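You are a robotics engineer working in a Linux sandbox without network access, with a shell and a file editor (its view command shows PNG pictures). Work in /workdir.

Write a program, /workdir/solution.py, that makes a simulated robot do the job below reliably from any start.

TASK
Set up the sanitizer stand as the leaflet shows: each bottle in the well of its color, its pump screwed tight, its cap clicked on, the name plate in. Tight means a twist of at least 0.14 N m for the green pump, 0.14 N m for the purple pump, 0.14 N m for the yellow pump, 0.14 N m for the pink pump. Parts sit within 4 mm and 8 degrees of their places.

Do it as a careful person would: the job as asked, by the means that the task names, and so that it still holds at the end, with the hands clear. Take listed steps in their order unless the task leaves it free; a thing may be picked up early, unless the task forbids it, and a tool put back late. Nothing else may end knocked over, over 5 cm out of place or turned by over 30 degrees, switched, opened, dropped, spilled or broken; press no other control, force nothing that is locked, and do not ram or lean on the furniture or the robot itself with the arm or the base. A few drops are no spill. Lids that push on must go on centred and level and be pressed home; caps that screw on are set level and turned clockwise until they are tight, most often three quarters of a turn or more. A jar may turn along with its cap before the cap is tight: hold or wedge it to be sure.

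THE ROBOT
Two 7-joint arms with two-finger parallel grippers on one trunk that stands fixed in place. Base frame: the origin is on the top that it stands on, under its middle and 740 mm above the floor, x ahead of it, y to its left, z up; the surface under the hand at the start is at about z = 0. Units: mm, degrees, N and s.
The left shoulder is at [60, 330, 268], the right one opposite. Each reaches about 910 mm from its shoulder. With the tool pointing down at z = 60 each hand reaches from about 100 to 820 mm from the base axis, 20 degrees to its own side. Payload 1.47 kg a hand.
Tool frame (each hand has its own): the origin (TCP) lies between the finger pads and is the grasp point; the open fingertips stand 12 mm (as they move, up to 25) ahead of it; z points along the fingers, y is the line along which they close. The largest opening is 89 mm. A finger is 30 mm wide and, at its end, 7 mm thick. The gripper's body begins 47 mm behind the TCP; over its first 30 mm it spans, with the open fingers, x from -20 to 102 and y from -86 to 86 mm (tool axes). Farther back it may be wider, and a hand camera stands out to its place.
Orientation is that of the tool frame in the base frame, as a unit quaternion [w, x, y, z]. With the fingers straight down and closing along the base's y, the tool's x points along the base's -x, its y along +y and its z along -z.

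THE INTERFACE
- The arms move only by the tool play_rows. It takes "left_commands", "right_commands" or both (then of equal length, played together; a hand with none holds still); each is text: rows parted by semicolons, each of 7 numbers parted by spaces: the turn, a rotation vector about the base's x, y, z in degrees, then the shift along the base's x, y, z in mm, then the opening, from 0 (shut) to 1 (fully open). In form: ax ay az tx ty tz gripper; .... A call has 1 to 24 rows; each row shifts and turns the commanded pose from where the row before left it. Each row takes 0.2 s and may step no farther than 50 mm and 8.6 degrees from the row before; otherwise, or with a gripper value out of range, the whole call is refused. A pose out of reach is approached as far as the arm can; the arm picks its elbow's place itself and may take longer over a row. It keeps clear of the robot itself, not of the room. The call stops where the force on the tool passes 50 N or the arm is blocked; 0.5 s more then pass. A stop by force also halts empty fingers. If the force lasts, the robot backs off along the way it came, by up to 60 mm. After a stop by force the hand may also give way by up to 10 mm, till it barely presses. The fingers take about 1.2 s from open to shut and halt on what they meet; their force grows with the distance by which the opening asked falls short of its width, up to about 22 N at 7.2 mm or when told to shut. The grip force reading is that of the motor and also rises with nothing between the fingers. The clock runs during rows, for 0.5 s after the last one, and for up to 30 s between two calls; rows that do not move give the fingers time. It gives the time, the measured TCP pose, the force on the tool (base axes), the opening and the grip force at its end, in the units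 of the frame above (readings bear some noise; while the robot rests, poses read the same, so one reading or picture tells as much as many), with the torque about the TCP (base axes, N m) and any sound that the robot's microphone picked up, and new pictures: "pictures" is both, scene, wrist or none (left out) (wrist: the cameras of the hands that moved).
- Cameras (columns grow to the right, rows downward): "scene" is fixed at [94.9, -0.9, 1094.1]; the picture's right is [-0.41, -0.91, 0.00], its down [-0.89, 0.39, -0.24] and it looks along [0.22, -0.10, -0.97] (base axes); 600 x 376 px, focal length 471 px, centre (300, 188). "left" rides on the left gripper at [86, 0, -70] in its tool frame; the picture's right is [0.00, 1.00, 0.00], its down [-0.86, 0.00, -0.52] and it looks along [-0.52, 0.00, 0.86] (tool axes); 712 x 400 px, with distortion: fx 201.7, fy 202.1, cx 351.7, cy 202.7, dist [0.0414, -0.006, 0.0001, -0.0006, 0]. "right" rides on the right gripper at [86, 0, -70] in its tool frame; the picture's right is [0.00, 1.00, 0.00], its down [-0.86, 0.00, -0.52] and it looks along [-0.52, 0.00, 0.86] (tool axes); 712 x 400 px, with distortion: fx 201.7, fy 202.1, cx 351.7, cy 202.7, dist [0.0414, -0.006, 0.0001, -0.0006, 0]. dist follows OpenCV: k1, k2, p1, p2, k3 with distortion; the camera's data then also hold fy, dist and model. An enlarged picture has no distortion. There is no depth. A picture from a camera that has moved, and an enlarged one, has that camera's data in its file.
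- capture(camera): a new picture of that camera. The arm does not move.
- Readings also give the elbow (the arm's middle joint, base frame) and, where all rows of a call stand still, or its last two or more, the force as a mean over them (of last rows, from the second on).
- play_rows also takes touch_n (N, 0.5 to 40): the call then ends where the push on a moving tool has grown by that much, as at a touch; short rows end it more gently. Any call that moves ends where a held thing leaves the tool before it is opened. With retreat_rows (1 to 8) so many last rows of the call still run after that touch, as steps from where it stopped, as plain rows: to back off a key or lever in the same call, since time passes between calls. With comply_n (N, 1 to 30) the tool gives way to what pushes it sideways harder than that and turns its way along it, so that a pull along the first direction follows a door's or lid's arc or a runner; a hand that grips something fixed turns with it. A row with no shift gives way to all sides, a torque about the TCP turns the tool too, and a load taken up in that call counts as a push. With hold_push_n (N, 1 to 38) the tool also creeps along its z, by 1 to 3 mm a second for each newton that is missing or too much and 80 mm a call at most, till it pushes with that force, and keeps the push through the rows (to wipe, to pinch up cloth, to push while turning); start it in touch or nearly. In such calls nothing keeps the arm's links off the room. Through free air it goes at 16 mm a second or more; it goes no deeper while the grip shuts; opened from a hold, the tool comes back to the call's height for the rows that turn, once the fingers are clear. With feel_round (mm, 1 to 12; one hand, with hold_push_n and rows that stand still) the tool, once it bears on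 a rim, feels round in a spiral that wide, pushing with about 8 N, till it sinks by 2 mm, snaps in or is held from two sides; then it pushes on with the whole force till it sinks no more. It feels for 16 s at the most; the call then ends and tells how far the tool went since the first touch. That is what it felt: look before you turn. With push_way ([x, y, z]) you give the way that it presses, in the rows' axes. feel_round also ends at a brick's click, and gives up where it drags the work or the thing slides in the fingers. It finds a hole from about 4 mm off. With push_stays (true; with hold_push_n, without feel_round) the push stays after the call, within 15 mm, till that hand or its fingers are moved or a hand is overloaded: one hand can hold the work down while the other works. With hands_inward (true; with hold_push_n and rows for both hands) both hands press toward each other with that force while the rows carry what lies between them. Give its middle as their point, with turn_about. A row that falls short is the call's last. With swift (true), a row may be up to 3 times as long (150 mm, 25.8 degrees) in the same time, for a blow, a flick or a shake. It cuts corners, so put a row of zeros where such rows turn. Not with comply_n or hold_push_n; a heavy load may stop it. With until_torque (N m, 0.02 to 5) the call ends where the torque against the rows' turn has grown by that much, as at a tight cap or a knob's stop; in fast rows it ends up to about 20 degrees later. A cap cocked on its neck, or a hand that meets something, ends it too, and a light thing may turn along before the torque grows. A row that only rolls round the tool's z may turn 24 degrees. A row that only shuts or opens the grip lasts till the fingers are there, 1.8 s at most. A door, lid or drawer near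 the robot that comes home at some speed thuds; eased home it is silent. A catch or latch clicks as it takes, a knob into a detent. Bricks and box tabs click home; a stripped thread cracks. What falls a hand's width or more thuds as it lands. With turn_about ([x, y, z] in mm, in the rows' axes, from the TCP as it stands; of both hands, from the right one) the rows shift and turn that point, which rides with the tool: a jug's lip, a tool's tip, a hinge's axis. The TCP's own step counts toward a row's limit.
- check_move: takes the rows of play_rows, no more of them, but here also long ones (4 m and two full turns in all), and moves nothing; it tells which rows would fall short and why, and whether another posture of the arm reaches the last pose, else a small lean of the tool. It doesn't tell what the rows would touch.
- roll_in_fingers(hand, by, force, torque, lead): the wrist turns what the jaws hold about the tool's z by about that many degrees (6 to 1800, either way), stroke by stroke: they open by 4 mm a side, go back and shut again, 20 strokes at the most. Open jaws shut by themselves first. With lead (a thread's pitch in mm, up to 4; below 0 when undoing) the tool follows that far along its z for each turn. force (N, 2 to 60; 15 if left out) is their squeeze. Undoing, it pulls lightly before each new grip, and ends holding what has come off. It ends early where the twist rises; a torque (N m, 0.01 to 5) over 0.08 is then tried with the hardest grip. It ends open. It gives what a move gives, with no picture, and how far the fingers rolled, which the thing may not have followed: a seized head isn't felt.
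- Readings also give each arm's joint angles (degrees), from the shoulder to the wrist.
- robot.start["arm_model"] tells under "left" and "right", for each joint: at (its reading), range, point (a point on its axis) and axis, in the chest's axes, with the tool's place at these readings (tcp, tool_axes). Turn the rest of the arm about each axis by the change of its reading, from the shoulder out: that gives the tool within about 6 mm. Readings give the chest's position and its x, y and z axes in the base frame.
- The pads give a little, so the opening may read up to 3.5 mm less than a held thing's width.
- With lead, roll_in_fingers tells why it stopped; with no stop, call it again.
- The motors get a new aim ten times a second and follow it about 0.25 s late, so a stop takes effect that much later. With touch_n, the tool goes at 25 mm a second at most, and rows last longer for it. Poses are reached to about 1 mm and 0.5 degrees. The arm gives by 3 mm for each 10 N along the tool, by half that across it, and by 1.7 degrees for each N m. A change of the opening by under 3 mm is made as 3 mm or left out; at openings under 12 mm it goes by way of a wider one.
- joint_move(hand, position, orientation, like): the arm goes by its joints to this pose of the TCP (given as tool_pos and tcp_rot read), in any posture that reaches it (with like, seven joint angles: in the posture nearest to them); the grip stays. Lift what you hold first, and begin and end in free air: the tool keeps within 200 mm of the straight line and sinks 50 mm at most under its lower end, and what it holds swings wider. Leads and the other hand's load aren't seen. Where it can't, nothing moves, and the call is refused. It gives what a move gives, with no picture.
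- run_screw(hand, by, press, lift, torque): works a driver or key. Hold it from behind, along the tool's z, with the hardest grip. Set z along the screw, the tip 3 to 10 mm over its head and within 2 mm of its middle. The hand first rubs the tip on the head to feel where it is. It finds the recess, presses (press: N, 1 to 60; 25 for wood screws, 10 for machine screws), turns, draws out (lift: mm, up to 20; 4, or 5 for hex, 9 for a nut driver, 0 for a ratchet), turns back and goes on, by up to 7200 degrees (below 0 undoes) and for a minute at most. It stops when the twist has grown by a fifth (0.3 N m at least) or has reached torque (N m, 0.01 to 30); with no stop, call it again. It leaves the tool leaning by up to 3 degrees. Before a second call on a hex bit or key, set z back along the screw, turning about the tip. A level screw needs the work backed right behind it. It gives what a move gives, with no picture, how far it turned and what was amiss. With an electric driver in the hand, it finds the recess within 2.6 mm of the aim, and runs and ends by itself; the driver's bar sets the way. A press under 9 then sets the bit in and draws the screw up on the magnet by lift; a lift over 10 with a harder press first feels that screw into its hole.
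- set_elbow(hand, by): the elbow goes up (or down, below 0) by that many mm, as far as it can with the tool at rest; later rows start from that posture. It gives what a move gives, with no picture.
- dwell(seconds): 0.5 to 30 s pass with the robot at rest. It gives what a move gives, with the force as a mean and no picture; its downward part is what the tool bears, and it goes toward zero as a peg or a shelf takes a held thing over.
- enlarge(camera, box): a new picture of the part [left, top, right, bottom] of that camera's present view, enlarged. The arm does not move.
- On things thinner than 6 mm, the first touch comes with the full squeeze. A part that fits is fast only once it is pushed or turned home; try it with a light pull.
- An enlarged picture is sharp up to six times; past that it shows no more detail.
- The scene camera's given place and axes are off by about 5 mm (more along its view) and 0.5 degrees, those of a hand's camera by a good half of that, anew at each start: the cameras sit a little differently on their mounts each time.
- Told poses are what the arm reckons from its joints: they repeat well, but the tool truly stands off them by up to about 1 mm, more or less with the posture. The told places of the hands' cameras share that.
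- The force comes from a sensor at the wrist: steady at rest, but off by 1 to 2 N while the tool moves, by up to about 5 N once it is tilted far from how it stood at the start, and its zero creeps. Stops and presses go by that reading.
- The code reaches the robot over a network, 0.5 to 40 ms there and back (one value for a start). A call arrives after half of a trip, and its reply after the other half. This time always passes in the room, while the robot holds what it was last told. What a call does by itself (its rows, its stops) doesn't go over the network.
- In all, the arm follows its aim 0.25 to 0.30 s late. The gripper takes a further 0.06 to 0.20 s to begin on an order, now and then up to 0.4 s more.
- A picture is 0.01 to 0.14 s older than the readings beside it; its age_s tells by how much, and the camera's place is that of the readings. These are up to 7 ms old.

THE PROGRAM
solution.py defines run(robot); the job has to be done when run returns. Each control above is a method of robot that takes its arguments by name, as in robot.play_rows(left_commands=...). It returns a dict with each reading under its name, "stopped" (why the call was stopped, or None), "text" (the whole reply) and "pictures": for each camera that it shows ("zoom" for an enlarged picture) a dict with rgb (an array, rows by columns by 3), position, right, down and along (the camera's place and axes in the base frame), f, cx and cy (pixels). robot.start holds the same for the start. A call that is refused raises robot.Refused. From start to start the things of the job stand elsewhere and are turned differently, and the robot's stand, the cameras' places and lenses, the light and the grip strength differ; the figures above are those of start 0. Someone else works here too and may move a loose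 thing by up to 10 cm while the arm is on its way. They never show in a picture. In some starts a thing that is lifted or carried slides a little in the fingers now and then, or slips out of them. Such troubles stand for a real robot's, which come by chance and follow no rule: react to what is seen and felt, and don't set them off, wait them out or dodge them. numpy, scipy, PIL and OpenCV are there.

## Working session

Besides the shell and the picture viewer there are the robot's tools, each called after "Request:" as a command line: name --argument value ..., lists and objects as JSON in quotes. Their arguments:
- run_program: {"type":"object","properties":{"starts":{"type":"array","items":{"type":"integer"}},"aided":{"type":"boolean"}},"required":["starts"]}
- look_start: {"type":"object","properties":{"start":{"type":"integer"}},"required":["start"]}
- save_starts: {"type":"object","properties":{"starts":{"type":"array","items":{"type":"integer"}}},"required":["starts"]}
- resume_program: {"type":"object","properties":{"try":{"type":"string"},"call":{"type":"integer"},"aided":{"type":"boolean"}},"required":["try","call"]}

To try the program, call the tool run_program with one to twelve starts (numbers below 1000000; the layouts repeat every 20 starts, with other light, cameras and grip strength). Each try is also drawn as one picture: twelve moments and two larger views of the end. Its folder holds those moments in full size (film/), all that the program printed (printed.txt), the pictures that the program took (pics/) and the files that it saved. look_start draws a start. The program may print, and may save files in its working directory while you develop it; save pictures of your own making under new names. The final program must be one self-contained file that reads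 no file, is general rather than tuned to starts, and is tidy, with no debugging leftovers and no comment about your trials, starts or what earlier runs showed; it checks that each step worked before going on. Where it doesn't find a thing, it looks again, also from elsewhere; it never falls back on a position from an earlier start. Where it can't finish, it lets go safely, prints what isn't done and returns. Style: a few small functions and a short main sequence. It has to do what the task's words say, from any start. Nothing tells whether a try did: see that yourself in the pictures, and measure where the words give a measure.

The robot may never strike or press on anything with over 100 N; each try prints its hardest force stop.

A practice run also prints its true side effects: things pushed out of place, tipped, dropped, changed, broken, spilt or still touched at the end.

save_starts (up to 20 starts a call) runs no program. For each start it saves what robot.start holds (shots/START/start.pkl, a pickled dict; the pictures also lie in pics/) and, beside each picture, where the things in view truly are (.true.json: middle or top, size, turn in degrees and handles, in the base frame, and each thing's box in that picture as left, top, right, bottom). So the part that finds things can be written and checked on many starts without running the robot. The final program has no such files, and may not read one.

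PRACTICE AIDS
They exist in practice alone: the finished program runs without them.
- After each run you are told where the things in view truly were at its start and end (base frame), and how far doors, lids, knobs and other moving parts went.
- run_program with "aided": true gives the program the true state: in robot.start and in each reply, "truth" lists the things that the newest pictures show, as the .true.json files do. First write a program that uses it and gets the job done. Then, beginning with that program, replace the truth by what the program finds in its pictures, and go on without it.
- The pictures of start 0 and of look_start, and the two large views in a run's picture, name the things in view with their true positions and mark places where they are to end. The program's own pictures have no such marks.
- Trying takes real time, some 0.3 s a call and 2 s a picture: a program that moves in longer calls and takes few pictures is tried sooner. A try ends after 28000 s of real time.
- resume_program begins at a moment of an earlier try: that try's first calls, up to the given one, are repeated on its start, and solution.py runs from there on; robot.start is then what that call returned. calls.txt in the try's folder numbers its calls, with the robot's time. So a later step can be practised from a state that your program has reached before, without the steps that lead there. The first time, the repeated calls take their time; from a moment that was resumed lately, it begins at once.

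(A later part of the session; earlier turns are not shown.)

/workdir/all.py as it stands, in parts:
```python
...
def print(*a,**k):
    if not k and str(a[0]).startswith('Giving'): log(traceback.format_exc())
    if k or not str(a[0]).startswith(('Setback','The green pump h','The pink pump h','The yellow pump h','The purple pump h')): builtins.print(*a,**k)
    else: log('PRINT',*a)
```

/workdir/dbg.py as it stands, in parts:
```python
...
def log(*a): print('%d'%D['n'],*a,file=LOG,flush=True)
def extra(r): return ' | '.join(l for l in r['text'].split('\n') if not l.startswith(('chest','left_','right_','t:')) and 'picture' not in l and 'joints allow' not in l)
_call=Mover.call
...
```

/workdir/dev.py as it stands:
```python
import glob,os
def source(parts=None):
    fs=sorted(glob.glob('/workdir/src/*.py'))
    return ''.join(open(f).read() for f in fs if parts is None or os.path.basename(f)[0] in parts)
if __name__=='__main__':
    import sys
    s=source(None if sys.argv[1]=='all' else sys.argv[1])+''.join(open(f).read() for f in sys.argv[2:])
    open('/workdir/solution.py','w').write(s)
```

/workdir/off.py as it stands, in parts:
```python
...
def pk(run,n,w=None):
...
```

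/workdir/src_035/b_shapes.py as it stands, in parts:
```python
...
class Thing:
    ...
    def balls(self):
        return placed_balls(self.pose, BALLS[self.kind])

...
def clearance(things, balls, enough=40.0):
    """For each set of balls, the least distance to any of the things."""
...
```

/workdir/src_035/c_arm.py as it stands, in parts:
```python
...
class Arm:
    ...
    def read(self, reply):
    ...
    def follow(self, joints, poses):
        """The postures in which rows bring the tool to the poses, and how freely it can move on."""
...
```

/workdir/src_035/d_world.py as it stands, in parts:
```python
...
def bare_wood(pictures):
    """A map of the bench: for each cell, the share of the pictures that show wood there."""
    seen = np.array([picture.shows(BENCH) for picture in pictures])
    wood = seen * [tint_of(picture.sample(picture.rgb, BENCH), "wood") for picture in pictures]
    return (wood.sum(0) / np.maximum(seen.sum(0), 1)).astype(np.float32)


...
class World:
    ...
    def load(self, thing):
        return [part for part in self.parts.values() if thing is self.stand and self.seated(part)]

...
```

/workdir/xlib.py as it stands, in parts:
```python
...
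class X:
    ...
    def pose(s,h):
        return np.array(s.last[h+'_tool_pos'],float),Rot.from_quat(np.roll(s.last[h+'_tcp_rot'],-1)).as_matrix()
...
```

```bash
cd /workdir; ./SB 036; grep -n "50 N\|passed\|blocked" runs/036_start2017/all.txt | cut -c1-330; X="PRINT\|fit aim\|fit check\|let_go" W=150 ./G 036_start2017 0 260
```

```text
== 2014:  touches6: 0 lowerings: 13
== 2017: 216 insert the green pump does not go in;238 take missed purple pump;314 take moved;523 insert the pink pump does not go in; touches6: 2 lowerings: 12
109:166 r play 4 [336.1  44.1 198.3] gap 31.3 F [-0.2  0.4 -0.4] T [-0.02, 0.03, 0.08] the right wrist leant on something, up to 57 N | hardest press of base, trunk or arm so far: 56 N | stops so far: 1 | stopped in row 4 (right hand): the arm was blocked (hand on something outside); the commanded pose is now the measured one
122:187 r play 4 [336.8  44.1 198.8] gap 31.3 F [-0.1  0.  -0.6] T [-0.01, 0.05, 0.02] the right wrist leant on something, up to 56 N | hardest press of base, trunk or arm so far: 56 N | stops so far: 2 | stopped in row 4 (right hand): the arm was blocked (hand on something outside); the commanded pose is now the measured one
134:207 r play 4 [336.   43.7 198.1] gap 31.3 F [-0.1  0.1 -0.7] T [-0.01, 0.05, 0.04] the right wrist leant on something, up to 58 N | hardest press of base, trunk or arm so far: 57 N | stops so far: 3 | stopped in row 4 (right hand): the arm was blocked (hand on something outside); the commanded pose is now the measured one
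360:484 r play 4 [ 323.2 -152.2  201.7] gap 32.0 F [-0.3  0.3 -0.6] T [-0.01, 0.07, 0.05] the right wrist leant on something, up to 58 N | hardest press of base, trunk or arm so far: 57 N | stops so far: 4 | stopped in row 4 (right hand): the arm was blocked (hand on something outside); the commanded pose is now the measured one
369:501 r play 4 [ 323.  -153.   201.3] gap 32.0 F [-0.1  0.  -0.6] T [-0.01, 0.07, 0.01] the right wrist leant on something, up to 58 N | hardest press of base, trunk or arm so far: 58 N | stops so far: 5 | stopped in row 4 (right hand): the arm was blocked (hand on something outside); the commanded pose is now the measured one
376:516 r play 4 [ 323.3 -153.4  201.4] gap 32.0 F [-0.3  0.1 -0.5] T [-0.01, 0.04, 0.02] the right wrist leant on something, up to 58 N | hardest press of base, trunk or arm so far: 58 N | stops so far: 6 | stopped in row 4 (right hand): the arm was blocked (hand on something outside); the commanded pose is now the measured one
410:562 l play [470.6  61.6 295.5] gap 41.6 F [-0.1  0.2  0.6] T [0.0, -0.07, 0.0] the left wrist leant on something, up to 70 N | hardest press of base, trunk or arm so far: 62 N | stops so far: 7, the hardest at 50 N | stopped in row 9 (left hand): the force on the tool passed its limit at 50 N (the readings are from after the
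411:563 r play [ 310.9 -154.   261.6] gap 42.1 F [-0.1  0.1 -0.8] T [-0.02, -0.02, 0.01] the left wrist leant on something, up to 13 N | hardest press of base, trunk or arm so far: 62 N | stops so far: 7, the hardest at 50 N
412:564 r play [ 311.2 -154.5  261.8] gap 42.1 F [-0.1  0.2 -0.8] T [-0.03, -0.02, 0.0] the left wrist leant on something, up to 7 N | hardest press of base, trunk or arm so far: 62 N | stops so far: 7, the hardest at 50 N
413:567 r play 6 [ 310.4 -152.4  262.8] gap 42.1 F [-0.3  0.  -1. ] T [-0.02, -0.05, 0.0] the left wrist leant on something, up to 8 N | hardest press of base, trunk or arm so far: 62 N | stops so far: 7, the hardest at 50 N
414:568 r play 6 [ 310.8 -153.1  137.8] gap 42.1 F [-0.3  0.3 -0.7] T [-0.05, -0.03, 0.01] the left wrist leant on something, up to 10 N | hardest press of base, trunk or arm so far: 62 N | stops so far: 7, the hardest at 50 N
415:569 r play [ 310.9 -153.   138. ] gap 31.3 F [-0.2  0.2 -0.5] T [-0.04, -0.01, 0.0] the left wrist leant on something, up to 8 N | hardest press of base, trunk or arm so far: 62 N | stops so far: 7, the hardest at 50 N
416:570 r play 3 0.07 [ 311.4 -152.8  136.3] gap 31.3 F [0.3 0.  2.7] T [-0.01, 0.03, 0.03] the left wrist leant on something, up to 10 N | hardest press of base, trunk or arm so far: 62 N | stops so far: 7, the hardest at 50 N
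417:571 r play [ 310.9 -153.1  134.5] gap 42.3 F [-0.1  0.1 -0.7] T [-0.03, -0.01, 0.0] the left wrist leant on something, up to 10 N | hardest press of base, trunk or arm so far: 62 N | stops so far: 7, the hardest at 50 N
418:572 r play [ 310.8 -153.1  135.1] gap 42.3 F [-0.3  0.2 -1.3] T [-0.03, -0.03, 0.01] the left wrist leant on something, up to 11 N | hardest press of base, trunk or arm so far: 62 N | stops so far: 7, the hardest at 50 N
419:573 r play [ 311.5 -153.1  137.2] gap 42.3 F [-0.1  0.1 -0.8] T [-0.03, -0.01, 0.0] the left wrist leant on something, up to 10 N | hardest press of base, trunk or arm so far: 62 N | stops so far: 7, the hardest at 50 N
420:574 r play [ 311.7 -152.8  137.5] gap 31.3 F [ 0.   0.2 -0.7] T [0.0, -0.02, 0.01] the left wrist leant on something, up to 9 N | hardest press of base, trunk or arm so far: 62 N | stops so far: 7, the hardest at 50 N
421:575 r play 3 0.07 [ 312.2 -152.8  135.8] gap 31.3 F [ 0.7 -0.2  2. ] T [-0.08, -0.04, 0.02] the left wrist leant on something, up to 10 N | hardest press of base, trunk or arm so far: 62 N | stops so far: 7, the hardest at 50 N
422:576 r play [ 311.1 -152.5  134.9] gap 42.3 F [-0.1  0.1 -0.9] T [-0.02, -0.01, 0.01] the left wrist leant on something, up to 9 N | hardest press of base, trunk or arm so far: 62 N | stops so far: 7, the hardest at 50 N
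423:577 r play [ 311.2 -152.8  134.6] gap 42.3 F [-0.3  0.3 -0.8] T [-0.06, -0.03, 0.0] the left wrist leant on something, up to 10 N | hardest press of base, trunk or arm so far: 62 N | stops so far: 7, the hardest at 50 N
424:578 r play [ 311.3 -152.9  137.6] gap 42.3 F [ 0.   0.2 -1. ] T [-0.04, 0.0, 0.01] the left wrist leant on something, up to 10 N | hardest press of base, trunk or arm so far: 62 N | stops so far: 7, the hardest at 50 N
425:579 r play [ 311.3 -152.9  137.7] gap 31.3 F [ 0.   0.2 -1.1] T [-0.05, 0.01, 0.01] the left wrist leant on something, up to 9 N | hardest press of base, trunk or arm so far: 62 N | stops so far: 7, the hardest at 50 N
426:580 r play 3 0.07 [ 311.5 -152.4  136.4] gap 31.3 F [ 0.3 -0.6  2.6] T [-0.07, -0.01, 0.04] the left wrist leant on something, up to 11 N | hardest press of base, trunk or arm so far: 62 N | stops so far: 7, the hardest at 50 N
427:581 r play [ 311.3 -152.3  134.9] gap 41.6 F [-0.4  0.2 -0.8] T [-0.04, -0.05, 0.0] the left wrist leant on something, up to 9 N | hardest press of base, trunk or arm so far: 62 N | stops so far: 7, the hardest at 50 N
428:582 r play [ 311.2 -152.2  134.8] gap 41.6 F [ 0.   0.3 -1.1] T [-0.06, 0.0, 0.0] the left wrist leant on something, up to 11 N | hardest press of base, trunk or arm so far: 62 N | stops so far: 7, the hardest at 50 N
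429:583 r play [ 311.2 -153.5  138.1] gap 41.6 F [-0.1  0.2 -0.9] T [-0.04, -0.01, 0.0] the left wrist leant on something, up to 10 N | hardest press of base, trunk or arm so far: 62 N | stops so far: 7, the hardest at 50 N
430:584 r play [ 311.2 -153.4  138.2] gap 31.5 F [-0.2  0.2 -0.8] T [-0.03, -0.03, 0.0] the left wrist leant on something, up to 9 N | hardest press of base, trunk or arm so far: 62 N | stops so far: 7, the hardest at 50 N
431:585 r play 3 0.07 [ 312.6 -152.8  136.7] gap 31.5 F [ 0.4 -1.2  3.1] T [-0.07, 0.0, 0.03] the left wrist leant on something, up to 10 N | hardest press of base, trunk or arm so far: 62 N | stops so far: 7, the hardest at 50 N
432:586 r play [ 312.6 -152.9  136.8] gap 41.6 F [-0.2 -0.1 -0.6] T [0.01, -0.02, 0.0] the left wrist leant on something, up to 9 N | hardest press of base, trunk or arm so far: 62 N | stops so far: 7, the hardest at 50 N
433:587 r play [ 312.1 -152.8  135.3] gap 41.6 F [ 0.   0.  -1.1] T [0.0, -0.02, 0.0] the left wrist leant on something, up to 11 N | hardest press of base, trunk or arm so far: 62 N | stops so far: 7, the hardest at 50 N
434:588 r play [ 310.7 -152.6  137.9] gap 41.6 F [-0.3  0.3 -0.6] T [-0.05, -0.04, -0.01] the left wrist leant on something, up to 10 N | hardest press of base, trunk or arm so far: 62 N | stops so far: 7, the hardest at 50 N
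435:589 r play [ 310.3 -152.8  138. ] gap 31.5 F [ 0.1  0.1 -0.5] T [-0.03, 0.03, 0.0] the left wrist leant on something, up to 9 N | hardest press of base, trunk or arm so far: 62 N | stops so far: 7, the hardest at 50 N
436:590 r play 3 0.07 [ 311.2 -152.5  136.9] gap 31.5 F [ 0.5 -0.9  4.2] T [-0.03, -0.02, 0.03] the left wrist leant on something, up to 11 N | hardest press of base, trunk or arm so far: 62 N | stops so far: 7, the hardest at 50 N
437:591 r play [ 311.1 -152.7  137. ] gap 41.6 F [-0.1 -0.1 -0.7] T [0.01, -0.01, 0.0] the left wrist leant on something, up to 9 N | hardest press of base, trunk or arm so far: 62 N | stops so far: 7, the hardest at 50 N
438:592 r play [ 310.9 -153.   134.9] gap 41.6 F [-0.3  0.1 -0.8] T [-0.03, -0.05, 0.0] the left wrist leant on something, up to 11 N | hardest press of base, trunk or arm so far: 62 N | stops so far: 7, the hardest at 50 N
439:593 r play [ 311.1 -152.7  138.1] gap 41.6 F [-0.1 -0.1 -0.8] T [0.0, -0.01, 0.0] the left wrist leant on something, up to 10 N | hardest press of base, trunk or arm so far: 62 N | stops so far: 7, the hardest at 50 N
440:594 r play [ 311.3 -152.6  138.4] gap 31.5 F [-0.2  0.2 -0.7] T [-0.04, -0.03, -0.01] the left wrist leant on something, up to 9 N | hardest press of base, trunk or arm so far: 62 N | stops so far: 7, the hardest at 50 N
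441:595 r play 3 0.07 [ 312.3 -152.9  136.7] gap 31.5 F [ 0.1 -0.4 -0.6] T [0.0, -0.01, -0.13] the left wrist leant on something, up to 10 N | hardest press of base, trunk or arm so far: 62 N | stops so far: 7, the hardest at 50 N | stopped in row 8 (right hand): the torque grew by the amount asked; the commanded pose is now the
442:596 r play [ 312.3 -152.9  136.6] gap 41.6 F [-0.2 -0.1 -0.7] T [0.01, -0.02, 0.0] the left wrist leant on something, up to 5 N | hardest press of base, trunk or arm so far: 62 N | stops so far: 7, the hardest at 50 N
443:597 r play [ 312.3 -152.9  136.7] gap 31.5 F [-0.1 -0.3 -0.5] T [0.01, -0.01, 0.0] the left wrist leant on something, up to 5 N | hardest press of base, trunk or arm so far: 62 N | stops so far: 7, the hardest at 50 N
444:598 r play [ 312.3 -152.9  136.7] gap 31.5 F [-0.3  0.  -0.7] T [0.01, -0.01, 0.0] the left wrist leant on something, up to 5 N | hardest press of base, trunk or arm so far: 62 N | stops so far: 7, the hardest at 50 N
445:599 r play [ 312.2 -152.9  136.7] gap 31.5 F [-0.1 -0.1 -0.9] T [0.02, 0.01, 0.0] the left wrist leant on something, up to 6 N | hardest press of base, trunk or arm so far: 62 N | stops so far: 7, the hardest at 50 N
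446:600 r play [ 312.3 -152.9  136.7] gap 31.5 F [ 0.2 -0.7 -0.6] T [-0.03, -0.06, 0.02] the left wrist leant on something, up to 5 N | hardest press of base, trunk or arm so far: 62 N | stops so far: 7, the hardest at 50 N
447:601 r play [ 312.3 -152.9  136.7] gap 31.5 F [-0.1 -0.5 -0.9] T [-0.02, -0.07, 0.2] the left wrist leant on something, up to 6 N | hardest press of base, trunk or arm so far: 62 N | stops so far: 7, the hardest at 50 N
448:602 r play [ 312.3 -153.   136.7] gap 31.5 F [-0.2 -0.4 -1. ] T [0.02, -0.03, 0.22] the left wrist leant on something, up to 6 N | hardest press of base, trunk or arm so far: 62 N | stops so far: 7, the hardest at 50 N
449:603 r play [ 312.3 -153.   136.7] gap 31.5 F [-0.2 -0.5 -0.8] T [0.03, -0.02, 0.23] the left wrist leant on something, up to 6 N | hardest press of base, trunk or arm so far: 62 N | stops so far: 7, the hardest at 50 N
450:604 r play [ 312.5 -152.5  136.8] gap 42.1 F [-0.1 -0.1 -0.9] T [0.01, -0.02, 0.0] the left wrist leant on something, up to 6 N | hardest press of base, trunk or arm so far: 62 N | stops so far: 7, the hardest at 50 N
451:605 r play [ 312.4 -152.7  261.7] gap 42.3 F [-0.4  0.  -0.9] T [-0.01, -0.06, 0.0] the left wrist leant on something, up to 7 N | hardest press of base, trunk or arm so far: 62 N | stops so far: 7, the hardest at 50 N
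452:607 l play [459.2  68.5 294.1] gap 41.6 F [-0.2  0.1  0.2] T [0.01, -0.03, 0.0] the left wrist leant on something, up to 16 N | hardest press of base, trunk or arm so far: 62 N | stops so far: 8, the hardest at 50 N | stopped in row 2 (left hand): the arm was blocked; the commanded pose is now the measured one
453:608 r play [ 312.4 -152.5  261.4] gap 42.1 F [-0.4  0.1 -0.7] T [-0.02, -0.05, 0.0] hardest press of base, trunk or arm so far: 62 N | stops so far: 8, the hardest at 50 N
454:609 r play [ 199.9 -367.8  108.2] gap 42.1 F [-0.5  0.  -0.4] T [0.01, -0.01, -0.01] hardest press of base, trunk or arm so far: 62 N | stops so far: 8, the hardest at 50 N
455:610 r play [ 199.8 -367.8  108. ] gap 42.1 F [-0.3 -0.2 -0.7] T [0.03, 0.03, -0.02] hardest press of base, trunk or arm so far: 62 N | stops so far: 8, the hardest at 50 N
456:613 r play 6 [ 200.5 -367.8   58.2] gap 42.1 F [-0.3  0.  -0.5] T [0.0, 0.02, 0.0] hardest press of base, trunk or arm so far: 62 N | stops so far: 8, the hardest at 50 N
457:614 r play 6 [ 200.4 -368.    38.3] gap 42.1 F [-0.2 -0.5 -0.5] T [0.06, 0.02, -0.03] hardest press of base, trunk or arm so far: 62 N | stops so far: 8, the hardest at 50 N
458:615 r play [ 200.2 -367.8   38.1] gap 30.8 F [-0.2 -0.3 -0.5] T [0.05, 0.03, -0.02] hardest press of base, trunk or arm so far: 62 N | stops so far: 8, the hardest at 50 N
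459:616 r play [ 201.1 -367.4   57.5] gap 30.8 F [-0.1 -0.1 -0.6] T [0.01, 0.05, 0.0] hardest press of base, trunk or arm so far: 62 N | stops so far: 8, the hardest at 50 N
460:617 r play [ 199.8 -367.4   58.3] gap 30.8 F [-0.1  0.1 -0.8] T [0.0, 0.07, 0.01] hardest press of base, trunk or arm so far: 62 N | stops so far: 8, the hardest at 50 N
461:618 r play [ 200.3 -367.1  107.6] gap 30.8 F [-0.6  0.  -1. ] T [0.01, 0.0, -0.01] hardest press of base, trunk or arm so far: 62 N | stops so far: 8, the hardest at 50 N
462:619 l play [219.4 607.3 367.9] gap 41.6 F [-0.1  0.7 -0.1] T [-0.08, -0.01, -0.01] hardest press of base, trunk or arm so far: 62 N | stops so far: 8, the hardest at 50 N
463:620 r play [323.6  34.3 231.3] gap 30.8 F [-0.2  0.  -0.8] T [0.03, 0.04, 0.0] hardest press of base, trunk or arm so far: 62 N | stops so far: 8, the hardest at 50 N
464:624 r play 4 [323.5  33.1 229.8] gap 30.8 F [-0.1  0.1 -0.5] T [0.01, 0.04, 0.0] hardest press of base, trunk or arm so far: 62 N | stops so far: 8, the hardest at 50 N
465:625 r play 4 [323.4  32.9 180.1] gap 30.8 F [-0.4 -0.2 -0.7] T [0.05, 0.0, -0.02] hardest press of base, trunk or arm so far: 62 N | stops so far: 8, the hardest at 50 N
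466:626 r play 4 [323.2  33.7 161.8] gap 30.8 F [-0.5 -0.2  0.4] T [0.06, 0.0, -0.03] hardest press of base, trunk or arm so far: 62 N | stops so far: 8, the hardest at 50 N | stopped in row 11 (right hand): the force on the tool changed by as much as was asked; the commanded pose now lies on the row's line, as far along as the 
467:627 r play 20 [323.4  33.8 160.7] gap 30.8 F [-0.4 -0.4  0.8] T [0.0, -0.05, -0.03] heard: snap | hardest press of base, trunk or arm so far: 62 N | stops so far: 8, the hardest at 50 N | stopped in row 13 (right hand): the force on the tool changed by as much as was asked; the commanded pose now lies on the row's line, as f
< truncated lines 68-90 >
...50 N
491:660 r play 6 [ 298.7 -571.8   35.6] gap 41.2 F [-0.2  0.  -0.7] T [-0.01, -0.01, 0.01] hardest press of base, trunk or arm so far: 62 N | stops so far: 8, the hardest at 50 N
492:661 r play [ 298.6 -571.9   35.6] gap 30.8 F [-0.1  0.  -0.7] T [-0.01, 0.0, 0.01] hardest press of base, trunk or arm so far: 62 N | stops so far: 8, the hardest at 50 N
493:662 r play [ 299.3 -572.9   55.8] gap 30.8 F [ 0.2 -0.2 -0.8] T [0.01, 0.06, 0.0] hardest press of base, trunk or arm so far: 62 N | stops so far: 8, the hardest at 50 N
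494:663 r play [ 299.6 -572.5  106.1] gap 30.8 F [-0.2 -0.1 -0.6] T [0.01, 0.0, 0.0] hardest press of base, trunk or arm so far: 62 N | stops so far: 8, the hardest at 50 N
495:664 r play [314.3 -88.9 232.1] gap 30.8 F [ 0.3  0.  -0.9] T [-0.03, 0.07, 0.01] hardest press of base, trunk or arm so far: 62 N | stops so far: 8, the hardest at 50 N
496:668 r play 4 [314.6 -89.1 182.3] gap 30.8 F [ 0.   0.1 -0.6] T [-0.03, 0.02, 0.01] hardest press of base, trunk or arm so far: 62 N | stops so far: 8, the hardest at 50 N
497:669 r play 4 [314.3 -88.4 163.5] gap 30.8 F [-0.1 -0.4  0. ] T [0.02, 0.02, 0.0] hardest press of base, trunk or arm so far: 62 N | stops so far: 8, the hardest at 50 N | stopped in row 11 (right hand): the force on the tool changed by as much as was asked; the commanded pose now lies on the row's line, as far along as the t
498:670 r play 20 [314.7 -87.6 162.5] gap 30.8 F [0.2 0.1 0.2] T [0.04, 0.02, 0.02] heard: snap | hardest press of base, trunk or arm so far: 62 N | stops so far: 8, the hardest at 50 N | stopped in row 13 (right hand): the force on the tool changed by as much as was asked; the commanded pose now lies on the row's line, as far a
499:671 r play [314.  -88.9 161.9] gap 40.7 F [ 0.1  0.  -0.7] T [-0.01, 0.04, 0.01] hardest press of base, trunk or arm so far: 62 N | stops so far: 8, the hardest at 50 N
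500:672 r play [313.9 -89.8 182.6] gap 40.7 F [ 0.1  0.1 -0.9] T [-0.03, 0.04, 0.0] hardest press of base, trunk or arm so far: 62 N | stops so far: 8, the hardest at 50 N
501:673 r play [312.9 -89.3 232.7] gap 40.7 F [ 0.   0.  -0.8] T [0.0, 0.03, 0.0] hardest press of base, trunk or arm so far: 62 N | stops so far: 8, the hardest at 50 N
502:675 r play [313.  -89.2 232.3] gap 40.7 F [-0.1 -0.1 -0.7] T [0.01, 0.02, 0.0] hardest press of base, trunk or arm so far: 62 N | stops so far: 8, the hardest at 50 N
503:676 r play [ 278.5 -304.8  118.6] gap 40.7 F [ 0.2  0.1 -0.4] T [-0.03, 0.08, 0.01] hardest press of base, trunk or arm so far: 62 N | stops so far: 8, the hardest at 50 N
504:677 r play [ 278.7 -304.5  118.9] gap 40.7 F [ 0.2  0.1 -0.5] T [-0.03, 0.08, 0.01] hardest press of base, trunk or arm so far: 62 N | stops so far: 8, the hardest at 50 N
505:680 r play 6 [ 279.  -304.6   69.5] gap 40.7 F [-0.1  0.1 -0.6] T [-0.02, 0.05, 0.01] hardest press of base, trunk or arm so far: 62 N | stops so far: 8, the hardest at 50 N
506:681 r play 6 [ 278.5 -304.6   50.3] gap 40.7 F [-0.1  0.  -0.4] T [-0.02, 0.04, 0.01] hardest press of base, trunk or arm so far: 62 N | stops so far: 8, the hardest at 50 N | stopped in row 1 (right hand): the force on the tool changed by as much as was asked; the commanded pose now lies on the row's line, as far along as t
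507:682 r play [ 278.7 -304.6   50.4] gap 30.4 F [ 0.2 -0.1  0.1] T [-0.03, 0.06, 0.01] hardest press of base, trunk or arm so far: 62 N | stops so far: 8, the hardest at 50 N
508:683 r play [ 278.9 -304.9   69.6] gap 30.4 F [ 0.1 -0.2 -0.5] T [0.01, 0.06, -0.01] hardest press of base, trunk or arm so far: 62 N | stops so far: 8, the hardest at 50 N
509:684 r play [ 277.9 -304.7  119.3] gap 30.4 F [ 0.  -0.2 -0.8] T [0.01, 0.06, -0.01] hardest press of base, trunk or arm so far: 62 N | stops so far: 8, the hardest at 50 N
510:685 r play [ 316.5 -151.3  240.5] gap 30.4 F [-0.2  0.  -0.7] T [-0.01, 0.03, 0.01] hardest press of base, trunk or arm so far: 62 N | stops so far: 8, the hardest at 50 N
511:689 r play 4 [ 316.9 -153.1  242. ] gap 30.4 F [ 0.  -0.3 -0.8] T [0.02, 0.06, 0.0] hardest press of base, trunk or arm so far: 62 N | stops so far: 8, the hardest at 50 N
512:690 r play 4 [ 316.6 -152.8  191.6] gap 30.4 F [ 0.  -0.1 -0.6] T [-0.01, 0.06, 0.01] hardest press of base, trunk or arm so far: 62 N | stops so far: 8, the hardest at 50 N
513:691 r play 4 [ 317.5 -152.   174.2] gap 30.4 F [-0.1 -0.5  1. ] T [-0.01, 0.02, 0.01] hardest press of base, trunk or arm so far: 62 N | stops so far: 8, the hardest at 50 N | stopped in row 10 (right hand): the force on the tool changed by as much as was asked; the commanded pose now lies on the row's line, as far along as 
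514:692 r play 20 [ 317.8 -151.2  172.3] gap 30.4 F [ 0.6 -0.1  0.7] T [0.04, 0.03, 0.0] heard: snap | hardest press of base, trunk or arm so far: 62 N | stops so far: 8, the hardest at 50 N | stopped in row 13 (right hand): the force on the tool changed by as much as was asked; the commanded pose now lies on the row's line, as 
515:693 r play [ 316.6 -152.2  172.5] gap 41.2 F [ 0.2 -0.2 -0.6] T [0.02, 0.08, -0.01] hardest press of base, trunk or arm so far: 62 N | stops so far: 8, the hardest at 50 N
516:694 r play [ 317.2 -153.2  191.4] gap 41.2 F [ 0.  -0.2 -0.5] T [0.02, 0.05, -0.01] hardest press of base, trunk or arm so far: 62 N | stops so far: 8, the hardest at 50 N
517:695 r play [ 316.5 -152.7  241.4] gap 41.2 F [ 0.   0.  -0.5] T [-0.01, 0.06, 0.0] hardest press of base, trunk or arm so far: 62 N | stops so far: 8, the hardest at 50 N
518:697 r play [ 305.2 -535.3  367.8] gap 41.2 F [ 0.3  0.2 -0.5] T [-0.04, 0.09, 0.0] hardest press of base, trunk or arm so far: 62 N | stops so far: 8, the hardest at 50 N
519:698 l play [219.8 607.  368.2] gap 13.6 F [0.  0.4 0. ] T [-0.04, 0.0, -0.01] hardest press of base, trunk or arm so far: 62 N | stops so far: 8, the hardest at 50 N
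520:699 l play [202.  200.3 123.9] gap 13.6 F [-0.1  0.5 -0.3] T [-0.02, -0.02, -0.01] hardest press of base, trunk or arm so far: 62 N | stops so far: 8, the hardest at 50 N
521:700 l play [202.3 200.2 124.1] gap 13.6 F [ 0.1  0.2 -0.1] T [0.0, 0.0, -0.01] hardest press of base, trunk or arm so far: 62 N | stops so far: 8, the hardest at 50 N
522:703 l play 6 [203.3 201.5  74.9] gap 13.6 F [0.1 0.3 0. ] T [-0.03, 0.01, -0.01] hardest press of base, trunk or arm so far: 62 N | stops so far: 8, the hardest at 50 N
523:704 l play 6 [202.9 200.4  55.2] gap 13.6 F [0.  0.3 0. ] T [-0.01, 0.0, -0.01] hardest press of base, trunk or arm so far: 62 N | stops so far: 8, the hardest at 50 N
524:705 l play [202.8 200.4  55.1] gap 3.9 F [0.  0.5 0. ] T [-0.05, 0.0, 0.0] hardest press of base, trunk or arm so far: 62 N | stops so far: 8, the hardest at 50 N
525:706 l play [202.6 201.2  73.9] gap 3.9 F [-0.2  0.2 -0.6] T [0.01, -0.03, -0.02] hardest press of base, trunk or arm so far: 62 N | stops so far: 8, the hardest at 50 N
526:707 l play [203.5 201.2 125.2] gap 3.9 F [ 0.   0.2 -0.4] T [0.0, 0.0, -0.01] hardest press of base, trunk or arm so far: 62 N | stops so far: 8, the hardest at 50 N
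527:708 l set_ 34.5 [203.4 201.3 124.7] gap 3.9 F [-0.1  0.2 -0.2] T [-0.01, -0.02, -0.02] hardest press of base, trunk or arm so far: 62 N | stops so far: 8, the hardest at 50 N
528:709 l play [ 246.4 -105.7  134.1] gap 3.9 F [ 0.   0.2 -0.2] T [0.0, -0.02, -0.02] hardest press of base, trunk or arm so far: 62 N | stops so far: 8, the hardest at 50 N
529:713 l play 4 [ 253.5 -106.2   85.7] gap 3.9 F [-0.2  0.3 -0.2] T [-0.04, -0.03, -0.02] hardest press of base, trunk or arm so far: 62 N | stops so far: 8, the hardest at 50 N
530:714 l play 4 [ 254.5 -105.9   76.6] gap 3.9 F [0.6 0.2 0. ] T [-0.04, -0.07, -0.02] hardest press of base, trunk or arm so far: 62 N | stops so far: 8, the hardest at 50 N | stopped in row 5 (left hand): the force on the tool changed by as much as was asked; the commanded pose now lies on the row's line, as far along as the 
531:715 l play [ 256.2 -106.3   82.3] gap 3.9 F [-0.1  0.5 -0.5] T [-0.03, -0.03, -0.04] hardest press of base, trunk or arm so far: 62 N | stops so far: 8, the hardest at 50 N
532:716 l play 4 [ 255.2 -105.9   84.7] gap 3.9 F [ 0.   0.4 -0.3] T [-0.03, -0.02, -0.03] hardest press of base, trunk or arm so far: 62 N | stops so far: 8, the hardest at 50 N
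533:717 l play 4 [ 257.6 -106.    64.8] gap 3.9 F [ 0.5  0.4 -0.9] T [-0.09, 0.02, 0.07] hardest press of base, trunk or arm so far: 62 N | stops so far: 8, the hardest at 50 N | stopped in row 11 (left hand): the force on the tool changed by as much as was asked; the commanded pose now lies on the row's line, as far along as th
534:718 l play [ 257.6 -106.    64.8] gap 14.0 F [ 0.   0.5 -0.1] T [-0.04, -0.01, -0.02] hardest press of base, trunk or arm so far: 62 N | stops so far: 8, the hardest at 50 N
535:719 l play [ 254.5 -105.6   85.5] gap 14.0 F [-0.1  0.5  0. ] T [-0.04, -0.03, -0.03] hardest press of base, trunk or arm so far: 62 N | stops so far: 8, the hardest at 50 N
536:720 l play [ 247.5 -105.2  133.9] gap 14.0 F [ 0.1  0.4 -0.2] T [-0.02, 0.0, -0.02] hardest press of base, trunk or arm so far: 62 N | stops so far: 8, the hardest at 50 N
537:722 l play [335.  542.4 350.4] gap 14.0 F [-0.1  0.2 -0.2] T [-0.01, -0.03, -0.02] hardest press of base, trunk or arm so far: 62 N | stops so far: 8, the hardest at 50 N
538:723 l play [221.1 606.1 367.3] gap 14.0 F [ 0.1  0.2 -0.2] T [0.0, 0.01, -0.01] hardest press of base, trunk or arm so far: 62 N | stops so far: 8, the hardest at 50 N
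539:724 r play [329.4 -58.6 251.9] gap 41.2 F [ 0.1  0.1 -0.2] T [-0.02, 0.05, 0.0] hardest press of base, trunk or arm so far: 62 N | stops so far: 8, the hardest at 50 N
540:727 r play [242.2 -57.  270.3] gap 41.2 F [ 0.4 -0.3 -0.4] T [0.04, 0.05, 0.02] hardest press of base, trunk or arm so far: 62 N | stops so far: 8, the hardest at 50 N
541:728 r play [239.2 -57.8 236.7] gap 41.2 F [ 0.2  0.1 -0.7] T [-0.02, 0.03, -0.01] hardest press of base, trunk or arm so far: 62 N | stops so far: 8, the hardest at 50 N
542:731 l play [220.  607.1 368.2] gap 14.0 F [ 0.   0.2 -0.1] T [-0.01, -0.01, 0.0] hardest press of base, trunk or arm so far: 62 N | stops so far: 8, the hardest at 50 N
543:732 r play [ 306.  -535.6  367.9] gap 41.2 F [ 0.2  0.1 -0.4] T [-0.02, 0.07, 0.0] hardest press of base, trunk or arm so far: 62 N | stops so far: 8, the hardest at 50 N
0 survey [0s sim 0]
33 sharpen [55s sim 24]
44 advance green bottle [91s sim 68]
46 take green bottle left cost 27.9 tilt 80 slant 80 [93.3 216.8 138.7] [93.3 216.8 68.7] [103s sim 76]
53 fit take green bottle q 0.84 n 88 [0 0 -0.1 0.3 -0.3 -0.] at [81.6 226.1 -0.] err [0.6 0.1 -0.]
58 insert left [121s sim 96]
73 fit measure_hold green bottle q 0.78 n 74 [0 0 0 0 0 0.3] at [317.7 38.2 85.3] err [-0.3 0.1 -0.7]
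77  l play 4 [318.5 54 84.2] gap 43.9 F [0.2 0.4 1.4] touch 
81 advance purple bottle [186s sim 141]
82 take purple bottle left cost 7.0 tilt 0 slant 0 [417.8 57.3 143.6] [417.8 57.3 73.6] [191s sim 142]
88 fit take purple bottle q 0.79 n 96 [0 0 0.3 0.4 -0.1 0.] at [418.2 57.2 0.] err [0.2 0.2 0.]
93 insert left [206s sim 162]
96 fit measure_hold purple bottle q 0.89 n 78 [0 0.2 0 0.6 0 -0.3] at [315.8 -26.7 86.8] err [-0.3 -0.5 -0.2]
101  l play 4 [316.4 -24.6 89.7] gap 43.9 F [-0.2 0.1 0.6] touch 
105 advance yellow bottle [227s sim 178]
106 take yellow bottle left cost 4.3 tilt 0 slant 0 [407.1 351.2 147.6] [407.1 351.2 77.6] [230s sim 179]
110 fit take yellow bottle q 0.90 n 96 [0 0 -0.4 0 0 0.] at [407 351.2 4.] err [0 0.2 0.]
115 insert left [241s sim 194]
117 fit measure_hold yellow bottle q 0.84 n 79 [0 -0.1 0 0.6 0 -0.1] at [314.1 -91.5 85.9] err [0.2 0.4 -0.1]
123  l play 4 [314.3 -88.1 89.7] gap 43.9 F [-0.2 0.7 0.7] touch 
127 advance pink bottle [264s sim 211]
128 take pink bottle left cost 3.8 tilt 0 slant 0 [438.7 -42.4 143.6] [438.7 -42.4 73.6] [267s sim 212]
132 fit take pink bottle q 0.88 n 94 [0 0 -0.1 0.1 0 0.] at [438.8 -42.4 0.] err [-0.2 0.6 0.]
137 insert left [278s sim 226]
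139 fit measure_hold pink bottle q 0.89 n 79 [0 -0.2 0 0 0 -0.4] at [313.1 -152.1 85.4] err [0 0.6 0.4]
143  l play 4 [312.6 -152.7 89.5] gap 43.9 F [0.1 0.5 0.7] touch 
148 advance green pump [296s sim 241]
152 take green pump right cost 12.4 tilt 90 slant 1 [412.9 -246.3 105.9] [412.9 -246.3 35.9] [309s sim 255]
156 fit take green pump q 0.84 n 100 [0.4 0.4 0 0.9 -1 -0.] at [413.9 -247.4 20.1] err [1.2 -0.3 0.2] tilt 90
161 insert right [320s sim 268]
163 fit measure_hold green pump q 0.59 n 70 [0 -0.5 0 0 0 0.5] at [317.7 39.6 251.5] err [-0.4 0.4 -1.]
166  r play 4 [336.1 44.1 198.3] gap 31.3 F [-0.2 0.4 -0.4] the right wrist leant on something, up to 57 N | hardest press of base, trunk or arm so fa
167 review [333s sim 277]
177 fit review stand q 0.86 n 857 [0 0 -0.3 0.1 -0.5 0.] at [315.2 -57.2 0.] err [0.2 0.2 0.]
180 fit measure_hold green pump q 0.62 n 71 [0 -0.3 0 -0.1 0 0.3] at [317.7 38.3 251.2] err [-0.5 0.3 -1.3]
187  r play 4 [336.8 44.1 198.8] gap 31.3 F [-0.1 0 -0.6] the right wrist leant on something, up to 56 N | hardest press of base, trunk or arm so far:
188 review [404s sim 322]
197 fit review stand q 0.81 n 1046 [0 0 0 0.1 -0.2 0.] at [315.3 -57.4 0.] err [0.3 -0.1 0.]
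200 fit measure_hold green pump q 0.62 n 69 [0 -0.4 0 0 0 0.3] at [318.3 38.1 251.] err [-2 0.1 -0.5]
207  r play 4 [336 43.7 198.1] gap 31.3 F [-0.1 0.1 -0.7] the right wrist leant on something, up to 58 N | hardest press of base, trunk or arm so far:
208 review [476s sim 367]
216 fit review stand q 0.85 n 834 [0 0 -0.1 0 0.1 0.] at [315.3 -57.3 0.] err [0.3 0.1 0.]
216 SETBACK insert the green pump does not go in
216 put_aside right [507s sim 384]
221 fit measure_hold green pump q 0.72 n 71 [0 0.6 0 0.1 0 0.9] at [378.1 213.3 88.9] err [0.1 0.6 0.2] tilt 90
224  r play 3 [377.6 213.1 36.3] gap 31.3 F [0.1 0 -0.3] hardest press of base, trunk or arm so far: 57 N | stops so far: 3 | touch 
227 advance purple pump [543s sim 412]
228 take purple pump right cost 10.6 tilt 90 slant 47 [485.9 -57.6 111.8] [476.5 -66.3 43.] [548s sim 415]
233 fit take purple pump q 0.35 n 93 [-0.8 5.6 4.6 -2.6 1.6 -3.8] at [480 -74.3 28.4] err [51.7 12.1 27.6] tilt 90
235  r play 6 [478 -66.3 48.] gap 42.3 F [0.6 -0.1 0.1] hardest press of base, trunk or arm so far: 57 N | stops so far: 3 | touch 
238 SETBACK take the fingers did not get the purple pump
238 find ('pump', 'purple') [566s sim 432]
244 fit find purple pump q 0.20 n 159 [-0.9 -0.3 0.6 0.2 0 0.1] at [482.8 -75.9 32.3] err [52.2 9.5 33.] tilt 90
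244 advance yellow pump [575s sim 437]
245 take yellow pump right cost 6.9 tilt 15 slant 17 [329.9 -494.8 236.7] [328.3 -494.8 111.8] [585s sim 442]
249 fit take yellow pump q 0.73 n 79 [1.1 -0.5 -0.1 -0.5 0.6 -0.4] at [327.7 -489.6 96.3] err [-0.4 0.8 -0.2] tilt 3
254 insert right [604s sim 460]
256 fit measure_hold yellow pump q 0.73 n 62 [0 0.4 0 -0.2 0 -0.4] at [314.2 -88.2 251.] err [-0.5 0.7 -0.5] tilt 1
```

```bash
cd /workdir && grep -c "leant" runs/0[23]*/all.txt | grep -v ":0"; sed -i "s/and 'joints allow' not in l/and 'joints allow' not in l and 'so far' not in l/" dbg.py; cat TOUCH.py; grep "^56[12] " runs/036_start2017/all.txt | cut -c1-60; X="PRINT\|let_go" W=110 ./G 036_start2017 550 563
```

```text
runs/028_start4/all.txt:1
runs/036_start2017/all.txt:58
# TOUCH.py run:pic:x,y,z ... nearest hand balls at a touch
exec(open('/workdir/off.py').read())
for a in sys.argv[1:]:
    run,n,xyz=a.split(':'); p=pk(run,int(n)); arm=p.arm; T=arm.pose.copy(); T[:3,3]=eval(xyz); hb=hand_balls(round(arm.gap)); B=placed_balls(T,hb)
    q=arm.follow(arm.joints[None],T[None])[0]; q=arm.follow(q,T[None])[0]; up,fo,_=arm.balls(q); print(a,'x',T[:3,0],'y',T[:3,1])
    for t in p.things:
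        c=clearance([t],B[:,None],25); i=c.argmin(); f=clearance([t],fo,25)[0]
        if c[i]<20 or f<20: print('   ',t,'%.1f'%c[i],hb[i],'fore %.0f'%f)
562 l play [470.6  61.6 295.5] gap 41.6 F [-0.1  0.2  0.6] T
553 fit aim stand q 0.81 n 321 [0 0 0.1 -0.7 -0.1 -0.] at [315.1 -57.7 0.] err [-0.9 -0.3 0.]
557  l play 4 [327 -150.3 133.] gap 32.0 F [0 0.2 1.8] hardest press of base, trunk or arm so far: 58 N | stop
561 fit check pink pump q 0.57 n 49 [0 0 0 -0.8 0.9 0.] at [311.2 -152.7 126.] err [-0.8 0.3 -0.5]
561 screw pink pump [1204s sim 1019]
562  l play [470.6 61.6 295.5] gap 41.6 F [-0.1 0.2 0.6] the left wrist leant on something, up to 70 N | harde
```

```bash
cd /workdir && ls runs/036_start2017/p16*.pkl runs/036_start2017/p48*.pkl | sed 's/.*\///' | tr '\n' ' '; python3 TOUCH.py 036_start2017:165:336.1,44.1,198.3 036_start2017:483:323.2,-152.2,201.7; cat > /tmp/t5.py <<'E'
exec(open('/workdir/off.py').read())
p=pk('036_start2017',165); print(p.by['leaflet',None].pose, [t.pose[:3,3] for t in p.things if t.kind=='wall'])
for n,xyz in ((165,(336.1,44.1,198.3)),(483,(323.2,-152.2,201.7))):
    p=pk('036_start2017',n); arm=p.arm; T=arm.pose.copy(); T[:3,3]=xyz
    q=arm.follow(arm.joints[None],T[None])[0]; q=arm.follow(q,T[None])[0]; up,fo,h=arm.balls(q); print(q,T[:3,2])
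    B=np.vstack([fo[0],h[0]]); 
    for t in p.things:
        c=clearance([t],B[:,None],80)
        if c.min()<60 and t.kind!='pump': print(t,'%.0f'%c.min(),B[c.argmin()],c.argmin(),len(fo[0]))
E
python3 /tmp/t5.py; ls runs/036_start2017/film
```

```text
p16.pkl p163.pkl p164.pkl p165.pkl p481.pkl p482.pkl p487.pkl p488.pkl 036_start2017:165:336.1,44.1,198.3 x [ 0. -0. -1.] y [-0. -1.  0.]
    green pump 8.2 [-12.   19.   15.9   3.5] fore 25
[[  -0.     0.4   -0.9  704. ]
 [  -1.    -0.     0.  -516. ]
 [   0.     0.9    0.4    0. ]
 [   0.     0.     0.     1. ]] [array([0., 0., 0.]), array([-330.,   -0.,   -0.]), array([  -5., -685.,   -5.]), array([840., 540., 180.])]
[[ 20.5  60.5  19.3  64.5  40.3 128.5  47.7]] [-1.  0. -0.]
green bottle 58 [417.3  41.3 105.5  20. ] 192 34
00_0s.png
01_52s.png
02_93s.png
03_148s.png
04_211s.png
05_296s.png
06_421s.png
07_589s.png
08_811s.png
09_956s.png
10_1116s.png
11_1308s.pngTraceback (most recent call last):
  File "/workdir/TOUCH.py", line 4, in <module>
    run,n,xyz=a.split(':'); p=pk(run,int(n)); arm=p.arm; T=arm.pose.copy(); T[:3,3]=eval(xyz); hb=hand_balls(round(arm.gap)); B=placed_balls(T,hb)
                              ~~^^^^^^^^^^^^
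  File "<string>", line 10, in pk
FileNotFoundError: [Errno 2] No such file or directory: '/workdir/runs/036_start2017/p483.pkl'
Traceback (most recent call last):
  File "/tmp/t5.py", line 4, in <module>
    p=pk('036_start2017',n); arm=p.arm; T=arm.pose.copy(); T[:3,3]=xyz
  File "<string>", line 10, in pk
FileNotFoundError: [Errno 2] No such file or directory: '/workdir/runs/036_start2017/p483.pkl'
```

```bash
cd /workdir && cat > /tmp/t5.py <<'E'
exec(open('/workdir/off.py').read())
for d in sorted(glob.glob('/workdir/runs/03[346]_*')):
    ss=sorted(glob.glob(d+'/state*.pkl')); s=pickle.load(open(ss[0],'rb')); T={k:p for k,c,p in s['things']}
    print(d[-4:],'leaf',T['leaflet'][:2,3].round(),'far-leaf %.0f'%(s['high'][0]-T['leaflet'][0,3]),'leaf-side %.0f'%(T['leaflet'][1,3]-s['low'][1]),'left-leaf %.0f'%(s['high'][1]-T['leaflet'][1,3]))
run='036_start2017'; ps=[pk(run,i) for i in (2,3,5,6)]
wood=bare_wood(ps); 
ims=[cv2.resize(p.rgb[...,::-1],(534,300)) for p in ps[::2]]
top=np.hstack(ims); m=cv2.resize((wood[::-1,::-1]*255).astype(np.uint8),(1068,437)); cv2.imwrite('/workdir/v/m.png',np.vstack([top,np.dstack([m]*3)]))
E
python3 /tmp/t5.py
```

```text
1001 leaf [536.  44.] far-leaf 208 leaf-side 620 left-leaf 620
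1004 leaf [540.  96.] far-leaf 204 leaf-side 624 left-leaf 628
1005 leaf [488.  48.] far-leaf 204 leaf-side 624 left-leaf 616
1008 leaf [536.  96.] far-leaf 212 leaf-side 624 left-leaf 620
1009 leaf [ 540. -204.] far-leaf 204 leaf-side 628 left-leaf 620
1013 leaf [540.  44.] far-leaf 204 leaf-side 620 left-leaf 624
1014 leaf [536.  44.] far-leaf 204 leaf-side 620 left-leaf 616
1015 leaf [536.  96.] far-leaf 208 leaf-side 628 left-leaf 616
1016 leaf [488. 144.] far-leaf 204 leaf-side 624 left-leaf 624
1017 leaf [488. -52.] far-leaf 212 leaf-side 632 left-leaf 616
1019 leaf [536.  -4.] far-leaf 204 leaf-side 624 left-leaf 624
1020 leaf [540. -76.] far-leaf 204 leaf-side 600 left-leaf 648
1022 leaf [536.  96.] far-leaf 212 leaf-side 628 left-leaf 620
1023 leaf [540.  44.] far-leaf 208 leaf-side 620 left-leaf 624
1024 leaf [536.  96.] far-leaf 208 leaf-side 620 left-leaf 628
1026 leaf [536.  -4.] far-leaf 212 leaf-side 620 left-leaf 628
1027 leaf [536.  -4.] far-leaf 208 leaf-side 628 left-leaf 620
1028 leaf [536.  96.] far-leaf 208 leaf-side 624 left-leaf 624
1029 leaf [ 536. -204.] far-leaf 212 leaf-side 624 left-leaf 624
1030 leaf [536.  96.] far-leaf 208 leaf-side 620 left-leaf 624
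1031 leaf [488. -52.] far-leaf 212 leaf-side 628 left-leaf 624
1032 leaf [488.  96.] far-leaf 204 leaf-side 628 left-leaf 616
1038 leaf [536.  -4.] far-leaf 212 leaf-side 628 left-leaf 616
2014 leaf [536.  48.] far-leaf 212 leaf-side 628 left-leaf 616
2017 leaf [ 704. -516.] far-leaf 156 leaf-side 164 left-leaf 1076
```

View /workdir/v/m.png

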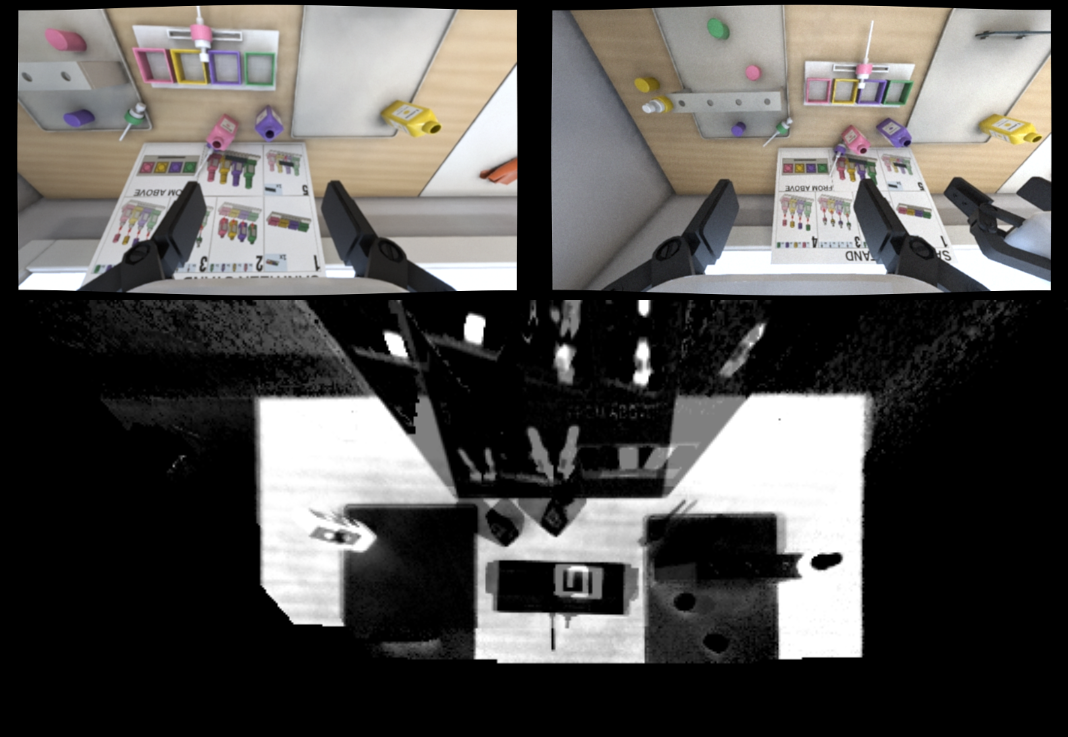

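```bash
cd /workdir && ls shots | tr '\n' ' '; python3 -c "
import json;print(json.load(open('/workdir/shots/0/pics/000_scene.true.json')))" 2>&1 | cut -c1-600; ls shots/0/pics
```

```text
0 1 10 100 101 102 103 104 105 106 107 108 109 11 110 111 112 113 114 115 116 117 118 119 12 120 121 122 123 124 125 126 127 128 129 13 130 131 132 133 134 135 136 137 138 139 14 140 141 142 143 144 145 146 147 148 149 15 150 151 152 153 154 155 156 157 158 159 16 17 18 19 2 3 4 5 6 7 8 9 {'time_s': 0.0, 'things': [{'name': 'sanitizer stand', 'centre': [322.0, -69.0, 21.0], 'size': [260.0, 102.0, 42.0], 'yaw': -86.0, 'tilt': 0, 'foot_top_z': [0.0, 42.0], 'box': [228, 155, 344, 243]}, {'name': 'aloe bottle', 'centre': [375.0, 178.0, 57.0], 'size': [44.0, 44.0, 106.0], 'yaw': -114.0, 'tilt': 0, 'foot_top_z': [4.0, 110.0], 'box': [161, 204, 190, 229]}, {'name': 'lavender bottle', 'centre': [461.0, 26.0, 53.0], 'size': [44.0, 44.0, 106.0], 'yaw': -136.0, 'tilt': 0, 'foot_top_z': [0.0, 106.0], 'box': [210, 142, 238, 173]}, {'name': 'lemon bottle', 'centre': [399.0, 261.0, 57.0], 'si
000_left.json
000_left.png
000_left.true.json
000_right.json
000_right.png
000_right.true.json
000_scene.json
000_scene.png
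000_scene.true.json
```

Request:
save_starts --starts '[2017,5000,5001,5002,5003,5004,5005,5006,5007,5008,5009,5010,5011,5012,5013,5014,5015,5016,5017,5018]'

```text
shots/2017: start.pkl, pics/000_scene.true.json, pics/000_right.true.json, pics/000_left.true.json
shots/5000: start.pkl, pics/000_scene.true.json, pics/000_right.true.json, pics/000_left.true.json
shots/5001: start.pkl, pics/000_scene.true.json, pics/000_right.true.json, pics/000_left.true.json
shots/5002: start.pkl, pics/000_scene.true.json, pics/000_right.true.json, pics/000_left.true.json
shots/5003: start.pkl, pics/000_scene.true.json, pics/000_right.true.json, pics/000_left.true.json
shots/5004: start.pkl, pics/000_scene.true.json, pics/000_right.true.json, pics/000_left.true.json
shots/5005: start.pkl, pics/000_scene.true.json, pics/000_right.true.json, pics/000_left.true.json
shots/5006: start.pkl, pics/000_scene.true.json, pics/000_right.true.json, pics/000_left.true.json
shots/5007: start.pkl, pics/000_scene.true.json, pics/000_right.true.json, pics/000_left.true.json
shots/5008: start.pkl, pics/000_scene.true.json, pics/000_right.true.json, pics/000_left.true.json
shots/5009: start.pkl, pics/000_scene.true.json, pics/000_right.true.json, pics/000_left.true.json
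shots/5010: start.pkl, pics/000_scene.true.json, pics/000_right.true.json, pics/000_left.true.json
shots/5011: start.pkl, pics/000_scene.true.json, pics/000_right.true.json, pics/000_left.true.json
shots/5012: start.pkl, pics/000_scene.true.json, pics/000_right.true.json, pics/000_left.true.json
shots/5013: start.pkl, pics/000_scene.true.json, pics/000_right.true.json, pics/000_left.true.json
shots/5014: start.pkl, pics/000_scene.true.json, pics/000_right.true.json, pics/000_left.true.json
shots/5015: start.pkl, pics/000_scene.true.json, pics/000_right.true.json, pics/000_left.true.json
shots/5016: start.pkl, pics/000_scene.true.json, pics/000_right.true.json, pics/000_left.true.json
shots/5017: start.pkl, pics/000_scene.true.json, pics/000_right.true.json, pics/000_left.true.json
shots/5018: start.pkl, pics/000_scene.true.json, pics/000_right.true.json, pics/000_left.true.json
```

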